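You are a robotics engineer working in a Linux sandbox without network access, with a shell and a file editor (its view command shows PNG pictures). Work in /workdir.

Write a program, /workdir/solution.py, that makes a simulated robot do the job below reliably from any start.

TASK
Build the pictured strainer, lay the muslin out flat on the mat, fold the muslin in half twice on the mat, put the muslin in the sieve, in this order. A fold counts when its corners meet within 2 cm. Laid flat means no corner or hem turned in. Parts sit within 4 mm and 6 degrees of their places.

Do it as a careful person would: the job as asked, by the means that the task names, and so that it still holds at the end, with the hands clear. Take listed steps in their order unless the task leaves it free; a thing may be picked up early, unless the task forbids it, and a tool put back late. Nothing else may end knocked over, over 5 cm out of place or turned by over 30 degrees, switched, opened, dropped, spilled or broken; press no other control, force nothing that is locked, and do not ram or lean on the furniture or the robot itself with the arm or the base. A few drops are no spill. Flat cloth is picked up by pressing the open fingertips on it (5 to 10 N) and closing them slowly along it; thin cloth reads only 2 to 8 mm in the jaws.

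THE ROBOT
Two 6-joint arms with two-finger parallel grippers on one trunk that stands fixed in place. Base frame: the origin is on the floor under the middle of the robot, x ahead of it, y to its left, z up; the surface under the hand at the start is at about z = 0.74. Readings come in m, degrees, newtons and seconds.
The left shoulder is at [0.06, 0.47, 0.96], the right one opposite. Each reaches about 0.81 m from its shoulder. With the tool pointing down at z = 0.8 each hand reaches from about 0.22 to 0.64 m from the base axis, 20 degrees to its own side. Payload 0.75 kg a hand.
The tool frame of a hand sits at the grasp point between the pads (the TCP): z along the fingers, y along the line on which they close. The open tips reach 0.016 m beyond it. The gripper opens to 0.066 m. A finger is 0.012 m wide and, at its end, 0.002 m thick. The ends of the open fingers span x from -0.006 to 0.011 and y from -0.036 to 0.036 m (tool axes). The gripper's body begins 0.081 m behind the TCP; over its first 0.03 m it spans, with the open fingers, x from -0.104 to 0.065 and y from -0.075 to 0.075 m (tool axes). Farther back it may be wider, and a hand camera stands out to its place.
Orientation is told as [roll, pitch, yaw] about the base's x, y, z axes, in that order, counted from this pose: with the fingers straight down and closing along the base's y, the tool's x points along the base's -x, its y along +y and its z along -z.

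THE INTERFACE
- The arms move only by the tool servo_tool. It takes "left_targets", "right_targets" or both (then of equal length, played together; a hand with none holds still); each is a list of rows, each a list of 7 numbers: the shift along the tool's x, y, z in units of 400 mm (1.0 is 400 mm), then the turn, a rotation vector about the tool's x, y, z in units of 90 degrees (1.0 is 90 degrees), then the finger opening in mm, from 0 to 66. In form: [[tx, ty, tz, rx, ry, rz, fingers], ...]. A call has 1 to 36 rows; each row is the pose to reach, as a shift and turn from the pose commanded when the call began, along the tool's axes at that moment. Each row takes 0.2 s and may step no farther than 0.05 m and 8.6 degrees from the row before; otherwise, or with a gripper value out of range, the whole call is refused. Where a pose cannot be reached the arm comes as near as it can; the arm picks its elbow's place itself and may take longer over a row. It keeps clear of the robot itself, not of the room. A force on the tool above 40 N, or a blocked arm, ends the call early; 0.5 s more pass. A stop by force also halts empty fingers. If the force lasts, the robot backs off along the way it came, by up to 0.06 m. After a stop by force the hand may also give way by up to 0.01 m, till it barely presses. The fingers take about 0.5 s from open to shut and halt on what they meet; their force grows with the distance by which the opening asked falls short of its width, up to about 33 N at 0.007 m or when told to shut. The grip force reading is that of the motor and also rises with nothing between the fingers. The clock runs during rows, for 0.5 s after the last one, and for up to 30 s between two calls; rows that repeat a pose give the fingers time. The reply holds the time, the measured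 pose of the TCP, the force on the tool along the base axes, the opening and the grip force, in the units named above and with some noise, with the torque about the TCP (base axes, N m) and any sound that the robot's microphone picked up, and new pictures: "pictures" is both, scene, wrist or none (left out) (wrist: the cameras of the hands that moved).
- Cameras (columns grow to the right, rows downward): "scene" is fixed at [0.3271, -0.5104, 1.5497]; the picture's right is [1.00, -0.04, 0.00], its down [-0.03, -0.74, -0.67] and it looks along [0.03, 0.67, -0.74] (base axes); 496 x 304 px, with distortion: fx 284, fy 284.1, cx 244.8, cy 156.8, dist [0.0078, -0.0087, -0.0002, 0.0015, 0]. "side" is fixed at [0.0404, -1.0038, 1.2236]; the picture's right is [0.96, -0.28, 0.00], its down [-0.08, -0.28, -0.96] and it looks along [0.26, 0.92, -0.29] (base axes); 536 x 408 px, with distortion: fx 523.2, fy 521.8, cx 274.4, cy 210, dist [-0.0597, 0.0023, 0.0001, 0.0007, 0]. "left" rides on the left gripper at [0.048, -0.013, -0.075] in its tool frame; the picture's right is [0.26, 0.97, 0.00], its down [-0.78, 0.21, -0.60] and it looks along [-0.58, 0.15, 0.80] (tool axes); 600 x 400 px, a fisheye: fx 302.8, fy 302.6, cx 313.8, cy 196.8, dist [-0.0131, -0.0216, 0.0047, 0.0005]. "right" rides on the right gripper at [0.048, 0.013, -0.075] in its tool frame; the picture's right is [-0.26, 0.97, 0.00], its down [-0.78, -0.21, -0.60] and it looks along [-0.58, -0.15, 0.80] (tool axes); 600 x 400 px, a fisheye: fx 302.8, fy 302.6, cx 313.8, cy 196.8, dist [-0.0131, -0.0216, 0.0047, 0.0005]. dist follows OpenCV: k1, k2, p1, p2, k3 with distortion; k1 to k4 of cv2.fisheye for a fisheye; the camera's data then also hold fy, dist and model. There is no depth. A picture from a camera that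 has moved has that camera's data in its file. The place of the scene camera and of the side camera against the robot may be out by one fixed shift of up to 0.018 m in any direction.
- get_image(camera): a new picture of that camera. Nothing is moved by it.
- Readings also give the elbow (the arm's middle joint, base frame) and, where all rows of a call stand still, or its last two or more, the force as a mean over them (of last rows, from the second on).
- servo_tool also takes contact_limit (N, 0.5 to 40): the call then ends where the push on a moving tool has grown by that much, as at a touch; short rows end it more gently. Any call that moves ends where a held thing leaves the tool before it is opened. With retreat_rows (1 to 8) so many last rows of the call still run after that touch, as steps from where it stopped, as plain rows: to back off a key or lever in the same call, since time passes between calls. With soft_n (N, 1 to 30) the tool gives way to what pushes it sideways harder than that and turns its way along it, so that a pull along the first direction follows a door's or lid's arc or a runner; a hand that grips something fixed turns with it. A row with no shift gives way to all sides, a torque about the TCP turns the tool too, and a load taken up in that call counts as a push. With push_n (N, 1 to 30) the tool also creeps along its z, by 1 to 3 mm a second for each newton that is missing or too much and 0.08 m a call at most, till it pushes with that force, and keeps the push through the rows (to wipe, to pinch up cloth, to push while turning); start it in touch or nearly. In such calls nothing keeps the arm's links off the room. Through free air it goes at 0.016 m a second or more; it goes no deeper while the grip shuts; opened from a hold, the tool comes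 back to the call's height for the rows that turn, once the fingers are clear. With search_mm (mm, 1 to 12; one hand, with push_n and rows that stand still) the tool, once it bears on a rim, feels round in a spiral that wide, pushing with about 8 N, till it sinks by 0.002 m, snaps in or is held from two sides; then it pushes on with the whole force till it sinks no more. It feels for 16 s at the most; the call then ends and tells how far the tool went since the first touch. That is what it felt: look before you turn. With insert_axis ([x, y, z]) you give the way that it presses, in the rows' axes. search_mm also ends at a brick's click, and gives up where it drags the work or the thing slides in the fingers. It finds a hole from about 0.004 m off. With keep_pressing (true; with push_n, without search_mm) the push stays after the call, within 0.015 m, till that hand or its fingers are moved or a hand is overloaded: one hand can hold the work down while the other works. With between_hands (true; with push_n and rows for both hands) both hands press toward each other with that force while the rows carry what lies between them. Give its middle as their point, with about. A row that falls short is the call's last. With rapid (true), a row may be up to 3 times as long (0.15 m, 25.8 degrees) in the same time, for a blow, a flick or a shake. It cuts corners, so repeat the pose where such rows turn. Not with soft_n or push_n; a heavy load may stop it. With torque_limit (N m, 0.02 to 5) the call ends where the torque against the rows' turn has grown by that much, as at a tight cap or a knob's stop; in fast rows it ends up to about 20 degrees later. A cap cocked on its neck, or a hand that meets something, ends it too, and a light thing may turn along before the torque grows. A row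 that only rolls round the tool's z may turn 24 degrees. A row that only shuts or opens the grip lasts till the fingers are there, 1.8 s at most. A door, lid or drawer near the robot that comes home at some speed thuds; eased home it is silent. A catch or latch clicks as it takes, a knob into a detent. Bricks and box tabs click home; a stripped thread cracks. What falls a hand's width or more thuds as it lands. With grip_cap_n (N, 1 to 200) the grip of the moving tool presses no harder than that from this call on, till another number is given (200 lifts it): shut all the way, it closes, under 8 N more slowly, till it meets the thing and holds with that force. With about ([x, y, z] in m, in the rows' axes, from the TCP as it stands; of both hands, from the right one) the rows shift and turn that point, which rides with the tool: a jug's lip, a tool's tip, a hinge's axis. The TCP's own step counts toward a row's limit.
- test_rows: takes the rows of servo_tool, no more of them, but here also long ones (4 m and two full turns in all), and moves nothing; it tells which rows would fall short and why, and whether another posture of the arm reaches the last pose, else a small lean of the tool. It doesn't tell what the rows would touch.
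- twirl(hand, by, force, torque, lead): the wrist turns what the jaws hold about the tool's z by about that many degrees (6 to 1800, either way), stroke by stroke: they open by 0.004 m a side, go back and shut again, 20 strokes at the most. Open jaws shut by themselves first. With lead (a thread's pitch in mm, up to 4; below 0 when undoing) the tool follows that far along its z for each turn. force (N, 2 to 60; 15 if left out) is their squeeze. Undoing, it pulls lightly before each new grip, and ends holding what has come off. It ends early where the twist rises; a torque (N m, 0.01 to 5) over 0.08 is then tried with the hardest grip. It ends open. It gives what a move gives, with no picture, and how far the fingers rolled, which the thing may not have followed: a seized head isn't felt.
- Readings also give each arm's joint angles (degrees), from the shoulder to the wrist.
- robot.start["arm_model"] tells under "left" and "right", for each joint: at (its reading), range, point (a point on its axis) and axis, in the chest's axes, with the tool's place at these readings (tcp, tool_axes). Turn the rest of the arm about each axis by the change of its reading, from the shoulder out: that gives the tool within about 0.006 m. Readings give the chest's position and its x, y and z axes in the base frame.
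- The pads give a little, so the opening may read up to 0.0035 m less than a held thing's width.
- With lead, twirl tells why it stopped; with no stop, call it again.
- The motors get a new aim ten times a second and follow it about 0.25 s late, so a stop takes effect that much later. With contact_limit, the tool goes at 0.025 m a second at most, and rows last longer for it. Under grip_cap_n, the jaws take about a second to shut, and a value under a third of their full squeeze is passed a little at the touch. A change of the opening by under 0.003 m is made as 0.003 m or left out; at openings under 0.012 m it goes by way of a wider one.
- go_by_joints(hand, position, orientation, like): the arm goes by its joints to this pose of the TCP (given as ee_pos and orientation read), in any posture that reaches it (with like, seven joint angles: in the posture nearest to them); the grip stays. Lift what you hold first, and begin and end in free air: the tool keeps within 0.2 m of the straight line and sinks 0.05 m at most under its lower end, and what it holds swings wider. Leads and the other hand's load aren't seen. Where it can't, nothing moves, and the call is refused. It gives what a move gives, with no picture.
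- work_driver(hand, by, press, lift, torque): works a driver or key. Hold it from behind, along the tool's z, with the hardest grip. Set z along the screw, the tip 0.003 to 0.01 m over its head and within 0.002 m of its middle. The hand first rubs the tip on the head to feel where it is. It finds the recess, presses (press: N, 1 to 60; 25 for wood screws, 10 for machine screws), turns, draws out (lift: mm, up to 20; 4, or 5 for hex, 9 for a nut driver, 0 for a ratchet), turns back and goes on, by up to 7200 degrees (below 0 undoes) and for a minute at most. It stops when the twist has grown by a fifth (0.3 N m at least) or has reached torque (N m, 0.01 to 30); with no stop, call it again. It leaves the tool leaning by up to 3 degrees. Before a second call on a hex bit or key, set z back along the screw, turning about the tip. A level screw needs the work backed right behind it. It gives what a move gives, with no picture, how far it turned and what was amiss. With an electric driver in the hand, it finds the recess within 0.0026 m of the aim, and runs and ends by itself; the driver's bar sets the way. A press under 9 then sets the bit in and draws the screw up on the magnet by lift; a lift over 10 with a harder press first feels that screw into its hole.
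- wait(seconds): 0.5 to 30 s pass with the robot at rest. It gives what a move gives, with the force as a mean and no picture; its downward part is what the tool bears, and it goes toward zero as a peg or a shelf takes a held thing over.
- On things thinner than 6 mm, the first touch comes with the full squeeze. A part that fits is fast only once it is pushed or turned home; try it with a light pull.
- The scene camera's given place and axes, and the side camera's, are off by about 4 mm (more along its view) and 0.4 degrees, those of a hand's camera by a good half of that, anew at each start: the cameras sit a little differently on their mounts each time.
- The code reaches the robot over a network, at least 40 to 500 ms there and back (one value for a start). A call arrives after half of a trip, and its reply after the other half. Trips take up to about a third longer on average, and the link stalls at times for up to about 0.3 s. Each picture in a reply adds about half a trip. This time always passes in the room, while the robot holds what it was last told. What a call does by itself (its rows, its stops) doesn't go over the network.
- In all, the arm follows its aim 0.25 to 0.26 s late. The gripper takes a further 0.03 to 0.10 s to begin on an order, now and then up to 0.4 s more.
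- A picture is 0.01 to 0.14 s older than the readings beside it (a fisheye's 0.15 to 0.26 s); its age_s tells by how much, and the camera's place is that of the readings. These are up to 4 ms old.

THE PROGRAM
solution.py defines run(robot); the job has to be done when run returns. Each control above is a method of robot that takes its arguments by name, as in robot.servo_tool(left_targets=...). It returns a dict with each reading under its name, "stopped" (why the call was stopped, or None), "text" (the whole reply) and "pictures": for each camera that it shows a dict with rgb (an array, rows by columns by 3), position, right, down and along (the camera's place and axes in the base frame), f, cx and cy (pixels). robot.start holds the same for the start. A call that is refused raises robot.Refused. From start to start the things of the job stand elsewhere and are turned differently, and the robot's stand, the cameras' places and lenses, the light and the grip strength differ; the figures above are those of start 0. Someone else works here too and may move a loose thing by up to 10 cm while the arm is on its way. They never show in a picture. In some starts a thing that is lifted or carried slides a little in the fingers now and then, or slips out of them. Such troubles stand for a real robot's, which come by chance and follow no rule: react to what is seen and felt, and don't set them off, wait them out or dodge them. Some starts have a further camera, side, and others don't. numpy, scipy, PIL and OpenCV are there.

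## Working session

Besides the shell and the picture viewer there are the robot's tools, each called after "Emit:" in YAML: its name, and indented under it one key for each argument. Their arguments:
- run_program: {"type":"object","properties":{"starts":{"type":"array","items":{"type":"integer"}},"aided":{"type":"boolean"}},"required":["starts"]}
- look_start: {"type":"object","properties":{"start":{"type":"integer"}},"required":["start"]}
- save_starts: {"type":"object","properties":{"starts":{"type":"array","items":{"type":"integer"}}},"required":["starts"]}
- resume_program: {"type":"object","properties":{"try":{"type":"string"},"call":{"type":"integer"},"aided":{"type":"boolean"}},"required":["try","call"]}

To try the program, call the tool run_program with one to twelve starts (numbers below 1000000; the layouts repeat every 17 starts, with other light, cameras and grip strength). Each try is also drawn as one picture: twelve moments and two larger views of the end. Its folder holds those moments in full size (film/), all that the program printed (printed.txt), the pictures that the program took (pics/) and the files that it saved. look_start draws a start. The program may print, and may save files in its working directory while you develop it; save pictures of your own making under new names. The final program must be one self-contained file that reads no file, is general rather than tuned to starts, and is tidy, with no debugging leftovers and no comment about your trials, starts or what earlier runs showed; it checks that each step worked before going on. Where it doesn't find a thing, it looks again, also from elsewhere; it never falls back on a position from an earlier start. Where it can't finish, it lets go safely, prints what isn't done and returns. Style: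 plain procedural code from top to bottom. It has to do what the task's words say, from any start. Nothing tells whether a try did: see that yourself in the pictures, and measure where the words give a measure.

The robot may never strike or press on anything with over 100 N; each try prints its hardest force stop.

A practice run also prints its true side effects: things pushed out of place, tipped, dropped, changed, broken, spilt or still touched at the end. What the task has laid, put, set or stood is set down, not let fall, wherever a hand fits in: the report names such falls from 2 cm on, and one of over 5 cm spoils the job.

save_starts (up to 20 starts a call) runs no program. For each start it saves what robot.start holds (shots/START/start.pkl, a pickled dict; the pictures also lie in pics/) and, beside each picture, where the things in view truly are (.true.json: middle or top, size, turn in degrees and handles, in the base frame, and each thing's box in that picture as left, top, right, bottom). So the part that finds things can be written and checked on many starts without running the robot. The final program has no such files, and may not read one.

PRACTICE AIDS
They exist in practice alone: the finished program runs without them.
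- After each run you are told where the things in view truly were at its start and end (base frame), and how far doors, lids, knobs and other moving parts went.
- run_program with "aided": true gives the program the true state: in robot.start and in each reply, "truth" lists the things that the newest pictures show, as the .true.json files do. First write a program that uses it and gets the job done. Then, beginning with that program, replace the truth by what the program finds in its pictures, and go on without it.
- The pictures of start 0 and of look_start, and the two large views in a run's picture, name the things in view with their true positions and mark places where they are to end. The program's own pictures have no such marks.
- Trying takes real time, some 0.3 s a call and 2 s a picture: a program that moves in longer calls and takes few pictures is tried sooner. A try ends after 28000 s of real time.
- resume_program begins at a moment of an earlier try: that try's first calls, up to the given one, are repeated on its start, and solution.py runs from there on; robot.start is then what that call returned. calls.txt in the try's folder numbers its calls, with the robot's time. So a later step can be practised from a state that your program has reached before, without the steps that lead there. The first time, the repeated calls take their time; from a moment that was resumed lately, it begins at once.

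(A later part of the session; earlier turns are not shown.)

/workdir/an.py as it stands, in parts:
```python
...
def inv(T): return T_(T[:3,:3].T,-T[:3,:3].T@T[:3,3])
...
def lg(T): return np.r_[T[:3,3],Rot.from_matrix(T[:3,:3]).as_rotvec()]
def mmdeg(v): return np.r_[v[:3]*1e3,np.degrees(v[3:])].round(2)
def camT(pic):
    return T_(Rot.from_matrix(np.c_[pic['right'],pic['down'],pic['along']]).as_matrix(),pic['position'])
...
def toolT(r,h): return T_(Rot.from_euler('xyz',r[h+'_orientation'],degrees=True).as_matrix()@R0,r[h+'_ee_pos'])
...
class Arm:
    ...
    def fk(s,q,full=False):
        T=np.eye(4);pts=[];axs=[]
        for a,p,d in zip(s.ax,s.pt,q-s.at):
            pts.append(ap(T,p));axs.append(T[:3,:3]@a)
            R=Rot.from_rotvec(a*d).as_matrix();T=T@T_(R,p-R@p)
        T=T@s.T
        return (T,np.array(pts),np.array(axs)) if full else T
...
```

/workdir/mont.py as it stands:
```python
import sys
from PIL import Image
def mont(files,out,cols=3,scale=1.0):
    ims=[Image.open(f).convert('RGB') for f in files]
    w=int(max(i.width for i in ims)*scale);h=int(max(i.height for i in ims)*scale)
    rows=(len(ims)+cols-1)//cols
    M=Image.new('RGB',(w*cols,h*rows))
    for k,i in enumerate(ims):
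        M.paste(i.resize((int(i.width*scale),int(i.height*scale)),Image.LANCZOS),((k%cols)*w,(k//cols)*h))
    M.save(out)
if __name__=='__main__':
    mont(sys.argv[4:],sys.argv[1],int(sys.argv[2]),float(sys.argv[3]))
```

```bash
cd /workdir; python3 - <<'E'
from an import *
s,L=pickle.load(open('runs/004_start1/log.pkl','rb'));h='left';A=Arm(s,h)
for key in ('right_ee_pos','right_orientation','right_joint angles','right_elbow','chest position','right_wrist_force'):
    print(key,np.std([r[key] for r in L],0))
for k,r in enumerate(L[:37]):
    q=np.radians(r['left_joint angles'])[A.J]
    if k%1==0 and k<29: print(k,np.degrees(q-r['qc']).round(2),((A.fk(q)[:3,3]-r['left_ee_pos'])*1e3).round(1),((r['left_ee_pos']-A.fk(r['qc'])[:3,3])*1e3).round(1))
s,L=pickle.load(open('runs/003_start1/log.pkl','rb'))
print(np.std([mmdeg(lg(inv(camT(L[27]['pictures']['left']))@camT(r['pictures']['left']))) for r in L[28:33]],0))
for r in L[2:33:4]:
    q=np.radians(r['left_joint angles'])[A.J];print(mmdeg(lg(inv(A.fk(q))@camT(r['pictures']['left']))),mmdeg(lg(inv(toolT(r,h))@camT(r['pictures']['left']))))
E
```

```text
right_ee_pos [0.0001 0.0002 0.0002]
right_orientation [0.0491 0.     0.0499]
right_joint angles [0.0226 0.     0.     0.0495 0.0437 0.0481 0.    ]
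right_elbow [0. 0. 0.]
chest position [0. 0. 0.]
right_wrist_force [0.5238 0.6523 0.4977]
0 [-0.4  -0.8  -0.41 -0.13  0.88 -0.34] [-0.2 -0.4  0.6] [2.3 2.4 6. ]
1 [-0.4  -0.7  -0.21 -0.13  0.78 -0.34] [-0.2 -0.1  0.1] [1.4 2.6 5. ]
2 [-0.35 -0.55 -0.36 -0.28  0.43 -0.49] [-0.7 -0.  -0.3] [3.6 1.7 5.1]
3 [-0.3  -0.6  -0.41 -0.33  0.28 -0.14] [-0.5  0.3 -0. ] [4.3 0.7 5.3]
4 [-0.15 -0.65 -0.56 -0.38  0.43  0.01] [-0.3 -0.2  0.3] [4.1 0.2 5.9]
5 [-0.2  -0.7  -0.31 -0.13  0.28 -0.04] [-0.5 -0.1  0.3] [3.3 0.3 5.1]
6 [-0.05 -0.75 -0.26 -0.28  0.23  0.01] [ 0.  -0.3  0.4] [2.5 0.  5. ]
7 [-0.1  -0.7  -0.31 -0.33  0.28 -0.04] [-0.2  0.2  0. ] [ 3.  -0.2  5.2]
8 [-0.05 -0.85 -0.36 -0.48  0.63  0.31] [-0.2 -0.1  0.2] [2.6 0.6 6.1]
9 [-0.1  -0.8  -0.31 -0.13  0.48  0.06] [-0.4 -0.1 -0.1] [ 2.6 -0.2  5.9]
10 [-0.15 -0.85 -0.36 -0.38  0.23  0.21] [-0.6 -0.1  0.1] [4.4 0.  6. ]
11 [-0.   -0.7  -0.51 -0.53  0.48  0.26] [-0.3 -0.1  0.1] [ 3.8 -0.3  5.7]
12 [-0.15 -0.65 -0.46 -0.28  0.43  0.01] [-0.4  0.   0.2] [ 3.8 -0.3  5.1]
13 [-0.2  -0.8  -0.21 -0.33  0.28 -0.04] [-0.3  0.5  0.3] [3.2 0.  4.8]
14 [ 0.05 -0.25 -0.06 -0.08  0.73  0.21] [-0.2 -0.1  0.1] [-1.2  0.8  1.8]
15 [ 0.2   0.    0.19 -0.23  0.88  0.36] [-0.5  0.1  0. ] [-3.5  1.8 -0.3]
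16 [ 0.45  0.25  0.44 -0.18  0.63  0.61] [-0.3  0.1 -0.1] [-5.6  1.2 -2.5]
17 [ 0.3   0.5   0.49 -0.23  0.88  0.76] [-0.3  0.3 -0.1] [-6.5  2.7 -4.1]
18 [ 0.15  0.65  0.64 -0.08  0.83  0.21] [0.1 0.1 0.5] [-7.7  3.8 -6.1]
19 [ 0.2   0.9   0.59 -0.03  0.78  0.26] [-0.3 -0.1  0.4] [-7.5  3.5 -7.4]
20 [0.15 1.15 0.54 0.02 0.83 0.31] [-0.5  0.1 -0.1] [-7.4  3.5 -8.2]
21 [ 0.1   1.4   0.39 -0.03  0.88  0.06] [ 0.  -0.   0.1] [-7.4  3.8 -9.3]
22 [0.15 1.45 0.34 0.02 0.83 0.31] [-0.1 -0.1  0.3] [-7.1  3.2 -9.8]
23 [ 0.3   1.6   0.19 -0.03  0.88  0.46] [-0.5  0.   0. ] [ -6.5   2.1 -10. ]
24 [0.25 1.55 0.24 0.02 0.83 0.21] [-0.5 -0.3 -0.1] [-6.5  2.5 -9.9]
25 [0.4  1.6  0.09 0.07 0.98 0.46] [-0.3 -0.3  0.1] [-6.7  1.3 -9.9]
26 [ 0.35  1.25  0.34 -0.18  0.93  0.31] [-0.5  0.2  0.1] [-6.8  2.1 -9. ]
27 [ 0.2   1.5   0.19 -0.03  1.08  0.16] [-0.1 -0.3  0.3] [ -6.8   2.9 -10.2]
28 [ 0.1   1.4   0.09 -0.03  0.88  0.06] [-0.3  0.2 -0.1] [-5.   2.2 -8.8]
[0.3005 0.0727 0.0571 0.0519 0.0418 0.045 ]
[ 46.77 -12.73 -74.92 -31.06 -23.88  72.48] [ 46.69 -12.72 -75.28 -31.02 -23.95  72.48]
[ 47.89 -11.36 -74.68 -31.09 -24.1   72.45] [ 47.94 -11.69 -74.99 -31.15 -24.01  72.48]
[ 46.83 -12.85 -75.29 -31.03 -24.02  72.48] [ 46.95 -12.63 -75.49 -31.03 -24.    72.41]
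[ 46.69 -12.02 -75.25 -31.08 -24.04  72.4 ] [ 47.12 -11.94 -75.24 -31.1  -24.03  72.46]
[ 47.53 -11.18 -74.79 -31.1  -24.    72.35] [ 47.75 -11.64 -74.9  -31.1  -24.09  72.38]
[ 46.77 -12.17 -74.81 -31.07 -23.99  72.34] [ 47.   -12.05 -75.01 -31.06 -24.01  72.42]
[ 46.61 -12.09 -74.82 -31.08 -24.09  72.44] [ 46.91 -11.99 -74.88 -31.04 -24.05  72.45]
[ 46.65 -12.32 -74.88 -31.04 -24.02  72.4 ] [ 47.24 -12.17 -75.07 -31.14 -24.    72.39]
```

```bash
cd /workdir; df -h . | tail -1; cat > src/10_geom.py <<'E'
import cv2
import numpy as np

TABLE = 0.74
HANDS = ("left", "right")
DOWN = np.diag([-1.0, 1.0, -1.0])
UP = np.array([0.0, 0.0, 1.0])


class GiveUp(Exception):
    """A step cannot be finished."""


# ---------------------------------------------------------------- poses

def rot(vector):
    return cv2.Rodrigues(np.asarray(vector, float))[0]


def rotvec(R):
    skew = np.array([R[2, 1] - R[1, 2], R[0, 2] - R[2, 0], R[1, 0] - R[0, 1]]) / 2
    sine, cosine = np.linalg.norm(skew), (np.trace(R) - 1) / 2
    if cosine < -0.99:
        return cv2.Rodrigues(np.ascontiguousarray(R))[0].ravel()
    return skew * np.arctan2(sine, cosine) / max(sine, 1e-15)


def pose(R=np.eye(3), p=(0, 0, 0)):
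    T = np.eye(4)
    T[:3, :3], T[:3, 3] = R, p
    return T


def inv(T):
    return pose(T[:3, :3].T, -T[:3, :3].T @ T[:3, 3])


def apply(T, points):
    return np.asarray(points, float) @ T[:3, :3].T + T[:3, 3]


def from6(v):
    return pose(rot(v[3:]), v[:3])


def to6(T):
    return np.r_[T[:3, 3], rotvec(T[:3, :3])]


def upright(x, y, z, yaw=0.0):
    return pose(rot(UP * yaw), (x, y, z))


def shifted(T, shift):
    return pose(T[:3, :3], T[:3, 3] + shift)


def raised(T, height):
    return shifted(T, UP * height)


def yaw_of(T):
    return np.arctan2(T[1, 0], T[0, 0])


def wrap(angle, period=2 * np.pi):
    return (angle + period / 2) % period - period / 2


def unit(v):
    return v / (np.linalg.norm(v, axis=-1, keepdims=True) + 1e-12)


def heading(angle):
    return np.array([np.cos(angle), np.sin(angle), 0.0])


def bearing(v):
    return np.arctan2(v[1], v[0])


def tool_axes(yaw=0.0, pitch=0.0, roll=0.0):
    return rot(UP * yaw) @ rot([0, pitch, 0]) @ rot([roll, 0, 0]) @ DOWN


def between(A, B, share):
    turn = rotvec(A[:3, :3].T @ B[:3, :3])
    return pose(A[:3, :3] @ rot(turn * share), A[:3, 3] + (B[:3, 3] - A[:3, 3]) * share)


def spread(*sigmas):
    return np.diag(np.concatenate([np.atleast_1d(s) for s in sigmas]) ** 2.0)

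E
cat > src/20_arm.py <<'E'

# ---------------------------------------------------------------- arms

JOINTS = [0, 1, 3, 4, 5, 6]
FRICTION = np.radians([0.15, 1.05, 0.35, 0.12, 0.3, 0.12])  # how far each joint trails its aim
OPEN = 66.0


def chain(arm, q):
    """The tool's pose at the joint angles q, and its Jacobian."""
    T, points, axes = np.eye(4), [], []
    for axis, point, turn in zip(arm["axes"], arm["points"], q - arm["at"]):
        points.append(apply(T, point))
        axes.append(T[:3, :3] @ axis)
        R = rot(axis * turn)
        T = T @ pose(R, point - R @ point)
    T = T @ arm["tool"]
    return T, np.c_[np.cross(axes, T[:3, 3] - np.array(points)), axes].T


def solve_joints(arm, T, q):
    """Joint angles near q that put the tool at T, or None."""
    for _ in range(40):
        now, J = chain(arm, q)
        miss = np.r_[T[:3, 3] - now[:3, 3], rotvec(T[:3, :3] @ now[:3, :3].T)]
        if np.abs(miss).max() < 2e-6:
            return q
        step = np.linalg.solve(J.T @ J + 1e-7 * np.eye(6), J.T @ miss)
        q = q + step * min(1.0, 0.3 / np.abs(step).max())
        q[2] = max(q[2], np.radians(13.0))
    return None


def fresh_joints(arm, T):
    """Joint angles for T with the elbow up and the wrist bent down, or None."""
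    side = 1.0 if arm["hand"] == "left" else -1.0
    way = bearing(apply(T, [0, 0, -0.2]) - arm["points"][1])
    roll = wrap(np.arctan2(-T[0, 1], T[1, 1]) - way)
    return solve_joints(arm, T, np.array([-side * way, 0.3, 1.3, 0.0, 1.3, side * roll]))


def reachable(arm, T, bend=26.0):
    q = fresh_joints(arm, T)
    return (q is not None and q[2] > np.radians(bend)
            and bool(np.all((q > arm["range"][:, 0] + 0.05) & (q < arm["range"][:, 1] - 0.05))))


def new_arm(start, hand):
    model, chest = start["arm_model"][hand], np.array(start["chest position"])
    axes = rot(rotvec(np.array(model["tool_axes"]).T @ DOWN)) @ DOWN
    return {"hand": hand, "at": np.radians(model["at"])[JOINTS], "range": np.radians(model["range"])[JOINTS],
            "axes": unit(np.array(model["axis"])[JOINTS]), "points": np.array(model["point"])[JOINTS] + chest,
            "tool": pose(axes, np.array(model["tcp"]) + chest),
            "lead": np.array([-FRICTION, FRICTION]), "grip": OPEN, "lost_aim": True}


def take_readings(w, reply):
    w["reply"] = reply
    for hand in HANDS:
        arm = w[hand]
        roll, pitch, yaw = np.radians(reply[hand + "_orientation"])
        arm["read"] = pose(tool_axes(yaw, pitch, roll), reply[hand + "_ee_pos"])
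        coarse = np.radians(reply[hand + "_joint angles"])[JOINTS]
        fine = solve_joints(arm, arm["read"], coarse)
        arm["q"] = fine if fine is not None and np.abs(fine - coarse).max() < 0.02 else coarse
        arm["opening"] = reply[hand + "_opening"]
        arm["force"] = np.array(reply.get(hand + "_mean force", reply[hand + "_wrist_force"]))


def joint_errors(w, hand, state=None):
    first = 12 * HANDS.index(hand)
    return (w["state"] if state is None else state)[first:first + 6]


def tool(w, hand):
    """Where the tool truly is."""
    return chain(w[hand], w[hand]["q"] + joint_errors(w, hand))[0]


def reset_aim(w, hand, target=None):
    """Go to a pose in free air by an absolute command, after which the arm's aim is known again."""
    arm = w[hand]
    q = arm["q"] if target is None else solve_joints(arm, target, arm["q"]) - joint_errors(w, hand)
    aim = chain(arm, q)[0]
    R = aim[:3, :3] @ DOWN
    angles = np.degrees([np.arctan2(R[2, 1], R[2, 2]), -np.arcsin(R[2, 0]), np.arctan2(R[1, 0], R[0, 0])])
    take_readings(w, w["robot"].go_by_joints(hand=hand, position=aim[:3, 3].tolist(), orientation=angles.tolist(),
                                             like=np.insert(np.degrees(q), 2, 0.0).tolist()))
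    arm["aim"], arm["lost_aim"] = aim, False


def play(w, aims, grips, **options):
    """Send each hand's list of aims and openings; tell whether they all ran."""
    count = len(next(iter(aims.values())))
    for first in range(0, count, 36):
        rows = {}
        for hand in aims:
            steps = [to6(inv(w[hand]["aim"]) @ T) for T in aims[hand][first:first + 36]]
            rows[hand + "_targets"] = [[*map(float, v[:3] / 0.4), *map(float, v[3:] / (np.pi / 2)), float(g)]
                                       for v, g in zip(steps, grips[hand][first:])]
        shown = options.get("pictures", "none") if first + 36 >= count else "none"
        reply = w["robot"].servo_tool(**rows, **{**options, "pictures": shown})
        take_readings(w, reply)
        for hand in aims:
            arm = w[hand]
            arm["aim"], arm["grip"] = aims[hand][:first + 36][-1], grips[hand][:first + 36][-1]
            if reply["stopped"] or "push_n" in options or hand + " hand out of reach" in reply["text"]:
                arm["aim"], arm["lost_aim"] = arm["read"], True
        if reply["stopped"]:
            return False
    return True


def lay_path(starts, goals, step):
    """Cut the straight lines through each hand's goals into rows, the same number for all hands."""
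    paths = {hand: [starts[hand]] for hand in goals}
    for leg in range(len(next(iter(goals.values())))):
        sizes = [to6(inv(paths[hand][-1]) @ goals[hand][leg]) for hand in goals]
        count = max(max(np.linalg.norm(v[:3]) / step, np.linalg.norm(v[3:]) / min(0.115, step * 5)) for v in sizes)
        count = max(int(np.ceil(count)), 1)
        for hand in goals:
            last = paths[hand][-1]
            paths[hand] += [between(last, goals[hand][leg], k / count) for k in range(1, count + 1)]
    for path in paths.values():
        path.insert(-1, between(path[-2], path[-1], 0.7))
    return paths


def lead_friction(w, hand, path):
    """Aims that make the joints follow the path in spite of their friction, and the ways they turn last."""
    arm, errors = w[hand], joint_errors(w, hand)
    q, slack, way, angles, ways = arm["q"] + errors, arm["q"] + errors, np.zeros(6), [], []
    for T in path:
        q = solve_joints(arm, T, q)
        if q is None:
            raise GiveUp("the %s arm cannot reach %s" % (hand, np.round(T[:3, 3], 2)))
        moving = np.abs(q - slack) > 0.001
        way = np.where(moving, np.sign(q - slack), way)
        slack = np.where(moving, q - way * 0.001, slack)
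        angles.append(q - errors)
        ways.append(way)
    ways[0] = ways[1]
    middle, half = arm["lead"].mean(0), (arm["lead"][1] - arm["lead"][0]) / 2
    aims = [chain(arm, q + middle + half * s)[0] for q, s in zip(angles + [angles[-1]] * 2, ways + [way, 0 * way])]
    return aims, angles[-1], way


def within_row_limits(w, aims):
    """Put in extra rows wherever a step is too long for one."""
    out = {hand: [w[hand]["aim"]] for hand in aims}
    for row in range(len(next(iter(aims.values())))):
        sizes = [to6(inv(out[hand][-1]) @ aims[hand][row]) for hand in aims]
        count = 1 + int(max(max(np.linalg.norm(v[:3]) / 0.048, np.linalg.norm(v[3:]) / 0.145) for v in sizes))
        for hand in aims:
            last = out[hand][-1]
            out[hand] += [between(last, aims[hand][row], k / count) for k in range(1, count + 1)]
    return {hand: rows[1:] for hand, rows in out.items()}


def move_hands(w, goals, step=0.035, grip=None, learn=False, **options):
    """Move the tools along straight lines through their goals; tell whether the move ran to its end."""
    paths = lay_path({hand: tool(w, hand) for hand in goals}, goals, step)
    plans = {hand: lead_friction(w, hand, paths[hand]) for hand in goals}
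    aims = within_row_limits(w, {hand: plans[hand][0] for hand in goals})
    grips = {hand: [w[hand]["grip"] if grip is None else grip] * len(aims[hand]) for hand in goals}
    done = play(w, aims, grips, **options)
    for hand, (_, wanted, way) in plans.items():
        arm = w[hand]
        if done and learn and not arm["lost_aim"]:
            short = np.clip(wanted - arm["q"], -FRICTION, FRICTION)
            arm["lead"] += 0.6 * short * np.array([way < 0, way > 0])
            arm["lead"] = np.clip(arm["lead"], np.outer([-2.2, -0.2], FRICTION), np.outer([0.2, 2.2], FRICTION))
    return done


def move(w, hand, *goals, **options):
    return move_hands(w, {hand: list(goals)}, **options)


def miss_of(w, hand, goal, point=(0, 0, 0)):
    """How far a point that rides with the tool is from its goal."""
    return apply(tool(w, hand), point) - apply(goal, point)


def settle(w, hand, goal, tolerance=0.001, point=(0, 0, 0), tries=4, **options):
    """Creep to the goal in free air until the readings agree with it."""
    for _ in range(tries):
        miss = miss_of(w, hand, goal, point)
        if np.linalg.norm(miss * [1, 1, 0.5]) < tolerance:
            return True
        move(w, hand, goal, step=0.008, learn=True, **options)
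    return False


def set_grip(w, hand, opening, rows=3, **options):
    """Change the opening evenly over some rows while the arm stands still."""
    arm = w[hand]
    first = min(arm["opening"] * 1000, OPEN) if rows > 3 else opening
    grips = list(np.linspace(first, opening, rows))
    return play(w, {hand: [arm["aim"]] * rows}, {hand: grips}, **options)

E
cat > src/30_vision.py <<'E'

# ---------------------------------------------------------------- cameras

FINGER = np.array([[0.009, 0, 0.014], [0.009, 0.002, 0.014], [-0.004, 0, 0.016], [-0.004, 0.002, 0.016],
                   [0.021, 0.022, -0.041], [0.019, 0, -0.041], [-0.014, 0, -0.058], [-0.012, 0, -0.068],
                   [-0.012, 0.022, -0.068], [0.02, 0.022, -0.068]])
KNUCKLE = np.array([[0.0155 + 0.014 * np.cos(a), y, -0.055 + 0.014 * np.sin(a)]
                    for a in np.arange(12) * np.pi / 6 for y in (0, 0.024)]
                   + [[x, y, -0.072] for x in (-0.01, 0.026) for y in (0, 0.03)])


def project(view, points):
    """Pixels of points given in the frame of a fisheye camera."""
    radius = np.hypot(points[..., 0], points[..., 1]) + 1e-12
    angle, k = np.minimum(np.arctan2(radius, points[..., 2]), 1.5), view["dist"]
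    square = angle * angle
    scale = angle * (1 + square * (k[0] + square * (k[1] + square * (k[2] + square * k[3])))) / radius
    return np.stack([view["f"] * scale * points[..., 0] + view["cx"],
                     view["fy"] * scale * points[..., 1] + view["cy"]], -1)


def pixels(view, points):
    """Pixels of points given in the base frame."""
    return project(view, apply(inv(view["camera"]), points))


def sight_lines(view, uv):
    """Directions, in the base frame, in which pixels look."""
    x, y = (uv[..., 0] - view["cx"]) / view["f"], (uv[..., 1] - view["cy"]) / view["fy"]
    radius, k = np.hypot(x, y) + 1e-12, view["dist"]
    angle = radius
    for _ in range(6):
        angle = radius / (1 + k[0] * angle ** 2 + k[1] * angle ** 4 + k[2] * angle ** 6 + k[3] * angle ** 8)
    local = np.stack([np.sin(angle) * x / radius, np.sin(angle) * y / radius, np.cos(angle)], -1)
    return local @ view["camera"][:3, :3].T


def sample(image, uv, how=cv2.INTER_LINEAR):
    uv = uv.astype(np.float32)
    return cv2.remap(image, uv[..., 0], uv[..., 1], how)


def disc(radius):
    return cv2.getStructuringElement(cv2.MORPH_ELLIPSE, (2 * radius + 1, 2 * radius + 1))


def hide(view, points, margin=3):
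    """Mark the convex body with these corners (camera frame) as blocking the view."""
    i, j = np.triu_indices(len(points), 1)
    dense = np.vstack([points[i] + (points[j] - points[i]) * share for share in np.linspace(0, 1, 7)])
    dense = dense[dense[:, 2] > 0.1 * np.linalg.norm(dense, axis=1)]
    if len(dense) > 2:
        blocked = np.zeros_like(view["free"])
        cv2.fillConvexPoly(blocked, cv2.convexHull(project(view, dense).astype(np.int32)), 1)
        view["free"][cv2.dilate(blocked, disc(margin)) > 0] = 0


def mount(w, hand, state=None):
    """The pose of a hand's camera in its tool frame."""
    first = 12 * HANDS.index(hand) + 6
    return w[hand]["mount"] @ from6((w["state"] if state is None else state)[first:first + 6])


def camera_pose(w, view, state=None):
    hand = view["hand"]
    return chain(w[hand], view["q"] + joint_errors(w, hand, state))[0] @ mount(w, hand, state)


def make_view(w, hand, picture):
    """A hand camera's picture with its pose and the mask of what the fingers leave free."""
    view = dict(picture, hand=hand, q=w[hand]["q"], opening=w[hand]["opening"])
    view["smooth"] = cv2.GaussianBlur(picture["rgb"].astype(np.float32), (0, 0), 0.7)
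    rows, columns = np.indices(picture["rgb"].shape[:2])
    view["free"] = (np.hypot(columns - view["cx"], rows - view["cy"]) < view["f"]).astype(np.uint8)
    view["camera"] = camera_pose(w, view)
    for side in (-1, 1):
        for body in (FINGER, KNUCKLE):
            hide(view, apply(inv(mount(w, hand)), (body + [0, view["opening"] / 2, 0]) * [1, side, 1]), 5)
    return view


def look(w, hand):
    reply = w["robot"].get_image(camera=hand)
    if hand + "_ee_pos" in reply:
        take_readings(w, reply)
    return make_view(w, hand, reply["pictures"][hand])


def viewpoint(w, hand, target, distance, yaw=0.0, pitch=0.3, roll=0.0, ahead=0.33):
    """The tool's pose from which its camera sees the target this far off, a little ahead of the fingertips."""
    R = tool_axes(yaw, pitch, roll)
    in_tool = w[hand]["mount"][:3, 3] + distance * np.array([-np.sin(ahead), 0.0, np.cos(ahead)])
    return pose(R, np.asarray(target, float) - R @ (in_tool * [1, 0, 1]))


# ---------------------------------------------------------------- outlines
# An outline is an array of rows: a point, the tangent there (counter-clockwise round the thing,
# as the camera sees it), and the way in which the colour changes outward (zero for any way).

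ANY, BRIGHTER = np.zeros(3), np.ones(3) / 3 ** 0.5
BLUER = np.array([-1.0, 0.0, 1.0]) / 2 ** 0.5
GREENER = np.array([-1.0, 2.0, -1.0]) / 6 ** 0.5


def line(a, b, colour, step=0.005):
    a, b = np.asarray(a, float), np.asarray(b, float)
    count = max(int(np.linalg.norm(b - a) / step), 2)
    share = (np.arange(count)[:, None] + 0.5) / count
    return np.c_[a + share * (b - a), np.tile(unit(b - a), (count, 1)), np.tile(colour, (count, 1))]


def circle(middle, radius, colour, count=24):
    angle = (np.arange(count) + 0.5) * 2 * np.pi / count
    out = np.c_[np.cos(angle), np.sin(angle), np.zeros(count)]
    return np.c_[np.asarray(middle) + radius * out, np.cross(UP, out), np.tile(colour, (count, 1))]


def facing(outline, eye):
    """Which points of a level outline have their outer side turned to the eye."""
    return (np.cross(outline[:, 3:6], UP) * (eye - outline[:, :3])).sum(1) > 0


def rectangle(half_x, half_y, z, colour, step=0.005):
    corners = np.array([[half_x, half_y, z], [-half_x, half_y, z], [-half_x, -half_y, z], [half_x, -half_y, z]])
    return np.vstack([line(corners[k - 1], corners[k], colour, step) for k in range(4)])


def silhouette(top, height, eye):
    """The outline of an upright solid with this top edge: its foot on the near side, its top on the far."""
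    outline = top.copy()
    outline[facing(top, eye), 2] -= height
    return outline


def flanks(radius, low, high, eye, colour, step=0.003):
    """The two straight edges of an upright cylinder's outline."""
    spread_angle = np.arccos(min(radius / np.hypot(eye[0], eye[1]), 1.0))
    right, left = (radius * heading(bearing(eye) + side * spread_angle) for side in (1, -1))
    return np.vstack([line(right + UP * low, right + UP * high, colour, step),
                      line(left + UP * high, left + UP * low, colour, step)])


def find_edges(view, T, outline, reach):
    """Look for each outline point's edge up to `reach` pixels across it; T puts the outline in the camera frame."""
    points = apply(T, outline[:, :3])
    uv = project(view, points)
    along = unit(project(view, points + 1e-4 * outline[:, 3:6] @ T[:3, :3].T) - uv)
    out = along[:, ::-1] * [-1, 1]
    offsets = np.arange(-reach - 1, reach + 1.1, 0.5)
    grid = uv[:, None] + offsets[None, :, None] * out[:, None]
    profile = sum(sample(view["smooth"], grid + k * along[:, None], cv2.INTER_CUBIC) for k in (-1, 0, 1)) / 3
    free = sample(view["free"], grid, cv2.INTER_NEAREST) > 0
    change = profile[:, 2:] - profile[:, :-2]
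    strength = np.where(outline[:, 6:].any(1)[:, None], (change * outline[:, None, 6:]).sum(2),
                        np.linalg.norm(change, axis=2))
    before, here, after = strength[:, :-2], strength[:, 1:-1], strength[:, 2:]
    offsets = offsets[2:-2]
    peaks = (here > before) & (here >= after) & (here > 3.0) & free[:, :-4] & free[:, 4:]
    score = np.sqrt(np.abs(here)) * peaks * np.exp(-0.5 * (offsets / reach) ** 2)
    best = np.arange(len(uv)), score.argmax(1)
    offset = offsets[best[1]] + 0.25 * (before - after)[best] / np.minimum((before - 2 * here + after)[best], -1e-6)
    seen = free[:, free.shape[1] // 2] & (points[:, 2] > 0)
    return uv + offset[:, None] * out, out, seen & (score[best] > 0), seen


def fit_outline(view, guess, shape, doubt, reaches):
    """Fit a thing's pose in the camera frame to the picture's edges, given a guess and its covariance."""
    T, prior = guess, np.linalg.inv(doubt)
    information, error, seen = np.zeros((6, 6)), np.zeros(0), np.zeros(0)
    for reach in reaches:
        outline = shape(inv(T)[:3, 3])
        edge, out, found, seen = find_edges(view, T, outline, reach)

        def errors(trial):
            return ((project(view, apply(trial, outline[found, :3])) - edge[found]) * out[found]).sum(1)

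        for _ in range(3):
            error = errors(T)
            J = np.stack([(errors(T @ from6(d * 1e-6)) - error) / 1e-6 for d in np.eye(6)], 1)
            weight = 1 / (1 + (error / (0.25 * reach)) ** 2) / (0.35 * reach) ** 2
            information = J.T @ (J * weight[:, None])
            T = T @ from6(-np.linalg.solve(information + prior, J.T @ (weight * error) + prior @ to6(inv(guess) @ T)))
        error = errors(T)
    hits = int((np.abs(error) < 0.8).sum())
    return {"pose": T, "information": information, "hits": hits, "share": hits / max(seen.sum(), 1)}

E
cat > dev.py <<'E'

# ---- development wrapper
import pickle as _pickle, traceback as _tb, time as _time, builtins as _b
_LOG = []
_OUT = []
_NOW = {"t": 0}
def print(*a):
    _OUT.append("[%3d %5.1f] " % (len(_LOG), _NOW["t"]) + " ".join(str(np.round(x, 4)) if isinstance(x, (np.ndarray, float)) else str(x) for x in a))
def _strip(r):
    r = dict(r); r["pictures"] = {c: {k: v for k, v in p.items() if k != "rgb"} for c, p in r.get("pictures", {}).items()}
    return r
class _Rec:
    def __init__(s, robot): s.r = robot; s.start = robot.start; s.Refused = robot.Refused
    def __getattr__(s, name):
        def call(**k):
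            try: r = getattr(s.r, name)(**k)
            except s.Refused as e:
                _LOG.append((name, k, {"refused": str(e)})); print("REFUSED", name, str(e)); raise
            _LOG.append((name, k, _strip(r))); _NOW["t"] = r.get("t", _NOW["t"])
            if r.get("stopped"): print("stopped:", r["stopped"])
            return r
        return call
_run = run
def run(robot):
    np.set_printoptions(precision=4, suppress=True, linewidth=200)
    t0 = _time.time(); c0 = _time.process_time()
    try: _run(_Rec(robot))
    except Exception: _OUT.append(_tb.format_exc()); _b.print(_OUT[-1][-400:])
    _pickle.dump((_strip(robot.start), _LOG), open("log.pkl", "wb"))
    open("log.txt", "w").write("\n".join(_OUT) + "\n")
    _b.print("wall %.0f cpu %.0f" % (_time.time() - t0, _time.process_time() - c0), _OUT[-1][-150:] if _OUT else "")
E
cat > rp.py <<'E'
"""load the library and logged runs offline"""
import glob, pickle, os, sys
exec(''.join(open(f).read() for f in sorted(glob.glob('/workdir/src/[1-8]*.py'))))
np.set_printoptions(precision=4,suppress=True,linewidth=190)
def load(run):
    if not os.path.isdir(run): run=glob.glob(f'/workdir/runs/{run}*')[0]
    s,L=pickle.load(open(run+'/log.pkl','rb'))
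    files={c:sorted(glob.glob(f'{run}/pics/*_{c}.png')) for c in('left','right','scene','side')}
    need={c:sum(c in r.get('pictures',{}) for r in [s]+[l[2] for l in L]) for c in files}
    files={c:f[len(f)-need[c]:] for c,f in files.items()}
    for r in [s]+[l[2] for l in L]:
        for c,p in r.get('pictures',{}).items():
            p['file']=files[c].pop(0);p['rgb']=cv2.imread(p['file'])[...,::-1].copy()
    return s,L
class Replay:
    class Refused(Exception): pass
    class End(BaseException): pass
    def __init__(s,run,upto=None): s.start,s.L=load(run);s.k=0;s.upto=upto or len(s.L)
    def __getattr__(s,name):
        def call(**k):
            if s.k>=s.upto: raise s.End('end')
            n,kk,r=s.L[s.k]
            if n!=name: raise s.End(f'diverged at {s.k}: {name} vs {n}')
            s.k+=1
            if 'refused' in r: raise s.Refused(r['refused'])
            return r
        return call
def mmdeg(v): return np.r_[v[:3]*1e3,np.degrees(v[3:])].round(2)
def save(name,img,scale=1):
    if scale!=1: img=cv2.resize(img,None,fx=scale,fy=scale,interpolation=cv2.INTER_CUBIC if scale>1 else cv2.INTER_AREA)
    cv2.imwrite(name,img[...,::-1] if img.ndim==3 else img)
def grid(ims,cols):
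    h=max(i.shape[0] for i in ims);w=max(i.shape[1] for i in ims)
    M=np.zeros((h*((len(ims)+cols-1)//cols),w*cols,3),np.uint8)
    for k,i in enumerate(ims): M[k//cols*h:k//cols*h+i.shape[0],k%cols*w:k%cols*w+i.shape[1]]=i if i.ndim==3 else i[...,None]
    return M
def draw(view,T,E,im=None,col=(255,0,0),sc=1):
    im=cv2.resize(view['rgb'],None,fx=sc,fy=sc,interpolation=cv2.INTER_CUBIC) if im is None else im
    for u in project(view,apply(T,E[:,:3])): cv2.circle(im,tuple(int(round((v+.5)*sc-.5)) for v in u),1 if sc>1.5 else 0,col,-1)
    return im
def label(im,t):
    im=im.copy();cv2.putText(im,str(t),(4,18),0,.6,(255,0,0),2);return im
E
cat > mk <<'E'
#!/bin/bash
cat src/[1-8]*.py $1 dev.py > solution.py && python3 -c "import ast;ast.parse(open('solution.py').read())"
E
chmod +x mk
cat > t2.py <<'E'
def new_world(robot):
    start = robot.start
    w = {"robot": robot, "state": np.zeros(24)}
    for hand in HANDS: w[hand] = new_arm(start, hand)
    take_readings(w, start)
    for hand in HANDS:
        p = start["pictures"][hand]
        w[hand]["mount"] = inv(w[hand]["read"]) @ pose(rot(rotvec(np.c_[p["right"], p["down"], p["along"]])), p["position"])
        w[hand]["aim"] = w[hand]["read"]
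    return w
def run(robot):
    w=new_world(robot);h='left'
    tr={t['name']:np.array(t['centre']) for t in robot.start['truth'] if 'centre' in t}
    rad=np.radians
    for hand in HANDS:
        reset_aim(w,hand);print('reset',w['reply']['text'][-300:])
    move(w,'right',pose(DOWN,[.33,-.25,1.0]))
    def v(name,d,yaw,pitch,roll=0,dz=0,ahead=.33):
        T=viewpoint(w,h,tr[name]+[0,0,dz],d,rad(yaw),rad(pitch),rad(roll),ahead)
        if not reachable(w[h],T) or T[2,3]<0.90 and name!='strainer base': print('skip',name,yaw,pitch,T[:3,3]);return
        mid=between(tool(w,h),T,.5);mid[2,3]=max(mid[2,3],.93)
        move(w,h,mid,T);r=look(w,h);print(name,miss_of(w,h,T)*1e3, list(w['reply']) if d==.3 else '')
    v('strainer base',.3,0,15);v('strainer base',.27,-60,0,15);v('strainer base',.27,60,5,-15);v('strainer base',.25,0,-10,20);v('strainer base',.25,0,30,-20)
    v('tin hopper',.28,0,20);v('tin hopper',.28,90,-15);v('tin hopper',.3,70,-35);v('tin hopper',.25,45,15,20);v('tin hopper',.3,-90,20)
    v('catch can',.27,0,0);v('catch can',.27,60,-15);v('catch can',.27,-60,0,0,0,.4);v('catch can',.3,0,-30);v('drip dish',.24,0,0)
    v('sieve',.27,0,0);v('sieve',.29,0,-25);v('sieve',.27,-60,0)
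    for p in ([.27,.47,.9],[.38,.26,.9],[.56,.68,.94],[.45,.05,.82]):
        T=pose(DOWN,p);move(w,h,raised(T,.02),T);print('arrive',miss_of(w,h,T)*1e3)
        for k in range(3): move(w,h,T,step=.008,learn=True);print(' settle',miss_of(w,h,T)*1e3)
        for d in ([0,0,-.01],[0,0,-.02],[.002,0,-.02],[.002,.002,-.02],[0,0,-.02],[0,0,-.04],[0,0,0]):
            G=shifted(T,d);move(w,h,G,step=.006,learn=True);print('  ',d,(miss_of(w,h,G)*1e3).round(1),(miss_of(w,h,G,(0,0,.1))*1e3).round(1))
        print(np.degrees(w[h]['lead']).round(2).tolist())
        move(w,h,pose(DOWN,[.4,p[1],.95]))
E
./mk t2.py
```

```text
/dev/vda        252G  1.6G   80G   2% /
```

Emit:
run_program:
  starts: [6]
  aided: true

```text
start 6: the program ran to its end; ended at 195 s after 87 calls; force stops 0; side effects: none; picture: runs/005_start6/film.png
truly, at the start (base frame, m): strainer base middle [0.317, 0.357, 0.748], turned -92.0 degrees; drip dish middle [0.571, 0.547, 0.76], turned -94.0 degrees; catch can middle [0.492, 0.589, 0.774], turned -94.0 degrees; strainer post middle [0.517, 0.702, 0.81], turned -94.0 degrees; strainer post middle [0.513, 0.657, 0.81], turned -94.0 degrees; strainer post middle [0.577, 0.697, 0.81], turned -94.0 degrees; strainer post middle [0.573, 0.653, 0.81], turned -94.0 degrees; tin hopper middle [0.335, 0.638, 0.784], turned -90.0 degrees; sieve middle [0.534, 0.366, 0.757], turned -75.0 degrees; muslin middle [0.555, -0.253, 0.754], its own corners [[0.544, -0.183, 0.741], [0.49, -0.228, 0.741], [0.584, -0.291, 0.767], [0.629, -0.221, 0.741]], 22% lying open; mat top [0.397, 0.057, 0.744], turned -89.0 degrees; sieve top [0.534, 0.366, 0.744], turned -75.0 degrees; mat middle [0.397, 0.057, 0.742], turned -89.0 degrees; hopper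 board middle [0.335, 0.638, 0.772], turned -90.0 degrees; leg board middle [0.54, 0.615, 0.75], turned -94.0 degrees
truly, at the end (base frame, m): strainer base middle [0.317, 0.357, 0.748], turned -92.0 degrees; drip dish middle [0.571, 0.547, 0.76], turned -94.0 degrees; catch can middle [0.492, 0.589, 0.774], turned -94.0 degrees; strainer post middle [0.517, 0.702, 0.81], turned -94.0 degrees; strainer post middle [0.513, 0.657, 0.81], turned -94.0 degrees; strainer post middle [0.577, 0.697, 0.81], turned -94.0 degrees; strainer post middle [0.573, 0.653, 0.81], turned -94.0 degrees; tin hopper middle [0.335, 0.638, 0.784], turned -90.0 degrees; sieve middle [0.534, 0.366, 0.757], turned -75.0 degrees; muslin middle [0.555, -0.253, 0.754], its own corners [[0.544, -0.183, 0.741], [0.49, -0.228, 0.741], [0.584, -0.291, 0.767], [0.629, -0.221, 0.741]], 22% lying open; mat top [0.397, 0.057, 0.744], turned -89.0 degrees; sieve top [0.534, 0.366, 0.744], turned -75.0 degrees; mat middle [0.397, 0.057, 0.742], turned -89.0 degrees
wall 321 cpu 1 [ 86 192.6] [[-0.15, -2.31, -0.43, -0.21, -0.58, -0.12], [0.08, -0.21, 0.33, 0.15, 0.09, 0.11]]
```

```bash
cd /workdir; cut -c1-330 runs/005_start6/log.txt | grep -v "^right_\|^left_\|^chest"; head -4 runs/005_start6/calls.txt;  python3 mont.py v/a.png 4 0.75 $(ls runs/005_start6/pics/*_left.png | tail -n +6)
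```

```text
[  1   1.0] reset -2.3, -0.4]
[  2   2.1] reset  0.0, 1.3]
[  5   8.2] strainer base [-1.1503 -0.0999 -5.2003] ['stopped', 'text', 't', 'left_ee_pos', 'left_orientation', 'left_wrist_force', 'left_wrist_torque', 'left_opening', 'left_grasp_force', 'left_joint angles', 'left_elbow', 'right_ee_pos', 'right_orientation', 'right_wrist_force', 'right_wrist_torque', 'right_opening', 'right_gr
[  7  12.7] strainer base [-1.6284  1.0538 -1.637 ] 
[  9  18.8] strainer base [-0.9932  0.5717 -1.1534] 
[ 11  23.3] strainer base [-2.6336  3.088  -5.6164] 
[ 13  27.5] strainer base [-2.4499  0.1119 -6.2354] 
[ 15  31.2] tin hopper [-2.1325 -0.7    -5.4607] 
[ 17  36.6] tin hopper [-1.1    -0.8966 -3.7027] 
[ 19  40.0] tin hopper [-0.8567 -0.319  -1.8485] ['stopped', 'text', 't', 'left_ee_pos', 'left_orientation', 'left_wrist_force', 'left_wrist_torque', 'left_opening', 'left_grasp_force', 'left_joint angles', 'left_elbow', 'right_ee_pos', 'right_orientation', 'right_wrist_force', 'right_wrist_torque', 'right_opening', 'right_grasp
[ 21  44.2] tin hopper [-3.1304 -1.0827 -8.1169] 
[ 23  50.4] tin hopper [-0.8001 -0.2868 -4.2573] ['stopped', 'text', 't', 'left_ee_pos', 'left_orientation', 'left_wrist_force', 'left_wrist_torque', 'left_opening', 'left_grasp_force', 'left_joint angles', 'left_elbow', 'right_ee_pos', 'right_orientation', 'right_wrist_force', 'right_wrist_torque', 'right_opening', 'right_grasp
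[ 25  55.4] catch can [ -1.7744  -1.     -11.2795] 
[ 27  59.6] catch can [-1.9882 -0.3929 -6.5028] 
[ 29  65.9] catch can [ -3.0118  -1.1632 -11.3345] 
[ 31  70.5] catch can [-1.1747 -0.2997 -2.1821] ['stopped', 'text', 't', 'left_ee_pos', 'left_orientation', 'left_wrist_force', 'left_wrist_torque', 'left_opening', 'left_grasp_force', 'left_joint angles', 'left_elbow', 'right_ee_pos', 'right_orientation', 'right_wrist_force', 'right_wrist_torque', 'right_opening', 'right_grasp_
[ 33  73.8] drip dish [ -4.4959  -1.3002 -12.4981] 
[ 35  77.2] sieve [ -0.0746   0.7002 -11.9793] 
[ 37  80.5] sieve [-1.6558 -0.3    -6.0248] 
[ 39  84.7] sieve [ -3.5372   0.9234 -12.6794] 
[ 40  89.1] arrive [-2.1004  1.201  -3.2998]
[ 41  90.9]  settle [-0.8     0.4999 -1.1999]
[ 42  92.8]  settle [-1.2001 -0.0999 -0.8999]
[ 43  94.6]  settle [-0.9001 -0.1001 -0.2   ]
[ 44  96.7]    [0, 0, -0.01] [-2.1 -0.  -3.9] [-3.8  0.2 -3.9]
[ 45  98.7]    [0, 0, -0.02] [-1.4  0.4 -1.8] [-2.4  0.  -1.8]
[ 46 100.5]    [0.002, 0, -0.02] [-0.1  0.1 -0.1] [ 0.1  0.1 -0.1]
[ 47 102.4]    [0.002, 0.002, -0.02] [-0.3  0.2 -1.3] [-0.8  0.2 -1.3]
[ 48 104.2]    [0, 0, -0.02] [-0.4 -0.5 -1.2] [-1.1 -0.7 -1.2]
[ 49 106.6]    [0, 0, -0.04] [-0.1 -0.3 -0.5] [-0.3 -0.3 -0.5]
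[ 50 109.7]    [0, 0, 0] [ 0.2  0.  -0.2] [ 0.  -0.3 -0.2]
[ 50 109.7] [[0.0, -1.41, -0.64, -0.12, -0.18, -0.03], [0.11, -0.02, 0.24, 0.19, 0.23, 0.23]]
[ 52 115.5] arrive [-2.0001  0.8001 -0.4   ]
[ 53 117.3]  settle [-1.2001  0.1999 -1.2999]
[ 54 119.2]  settle [-0.1001  0.0002 -0.2996]
[ 55 121.0]  settle [ 0.   0.5 -0.4]
[ 56 123.1]    [0, 0, -0.01] [ 0.3  0.3 -0.5] [-0.   0.5 -0.5]
[ 57 125.2]    [0, 0, -0.02] [-0.4  0.  -0.5] [-0.7 -0.2 -0.5]
[ 58 127.0]    [0.002, 0, -0.02] [-0.1 -0.6  0.8] [-0.3 -0.6  0.8]
[ 59 128.9]    [0.002, 0.002, -0.02] [-0.6 -0.2 -1.6] [-0.8  0.1 -1.6]
[ 60 130.8]    [0, 0, -0.02] [-0.5  0.5 -2.3] [-1.   0.5 -2.3]
[ 61 133.0]    [0, 0, -0.04] [-1.3  0.8  0.3] [-1.5  0.8  0.3]
[ 62 136.1]    [0, 0, 0] [-0.5  0.8 -3.3] [-1.2  1.1 -3.3]
[ 62 136.1] [[-0.18, -1.95, -0.71, -0.16, -0.32, -0.12], [0.23, -0.08, 0.05, 0.16, 0.07, 0.24]]
[ 64 142.6] arrive [ 0.4987  0.5999 -1.4005]
[ 65 144.5]  settle [ 0.9  0.2 -2.2]
[ 66 146.4]  settle [ 1.1996  0.3998 -2.4998]
[ 67 148.3]  settle [-0.4 -0.3 -5.3]
[ 68 150.2]    [0, 0, -0.01] [ 0.6  0.1 -1. ] [ 0.6  0.1 -1. ]
[ 69 152.3]    [0, 0, -0.02] [0.8 0.2 1.4] [1.3 0.4 1.4]
[ 70 154.2]    [0.002, 0, -0.02] [-0.3 -0.9 -1.8] [-0.8 -1.1 -1.8]
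[ 71 156.1]    [0.002, 0.002, -0.02] [ 0.3  0.1 -0.6] [ 0.6  0.3 -0.6]
[ 72 157.9]    [0, 0, -0.02] [-0.6 -0.6 -5.8] [-1.8 -1.1 -5.8]
[ 73 160.1]    [0, 0, -0.04] [ 0.1 -0.3  1.9] [ 0.3 -0.1  1.9]
[ 74 163.2]    [0, 0, 0] [ 0.4  0.3 -5.6] [-0.3  0.1 -5.6]
[ 74 163.2] [[-0.18, -2.31, -0.74, -0.26, -0.5, -0.23], [0.17, -0.18, 0.47, 0.16, 0.4, 0.13]]
[ 76 171.5] arrive [-1.7002  1.4002 -7.    ]
[ 77 173.5]  settle [-0.8003  0.6005 -3.1999]
[ 78 175.4]  settle [-0.4005  1.4006 -5.0999]
[ 79 177.3]  settle [ 0.1993  0.6011 -3.9995]
[ 80 179.4]    [0, 0, -0.01] [-1.1  0.9 -4.6] [-2.   1.8 -4.6]
[ 81 181.3]    [0, 0, -0.02] [-1.1  0.9 -3.1] [-1.8  1.4 -3.1]
[ 82 183.1]    [0.002, 0, -0.02] [-0.2  1.1 -0.4] [-0.7  1.4 -0.4]
[ 83 185.0]    [0.002, 0.002, -0.02] [-1.6  1.2 -7. ] [-1.9  1.9 -7. ]
[ 84 187.0]    [0, 0, -0.02] [-2.5  0.2 -4.9] [-3.2  0.9 -4.9]
[ 85 189.3]    [0, 0, -0.04] [-1.6  0.6 -2.9] [-2.3  1.1 -2.9]
[ 86 192.6]    [0, 0, 0] [-1.1  0.2 -7.6] [-2.   1.1 -7.6]
[ 86 192.6] [[-0.15, -2.31, -0.43, -0.21, -0.58, -0.12], [0.08, -0.21, 0.33, 0.15, 0.09, 0.11]]
1 1.0 s go_by_joints
2 2.1 s go_by_joints
3 5.3 s servo_tool
4 8.2 s servo_tool
```

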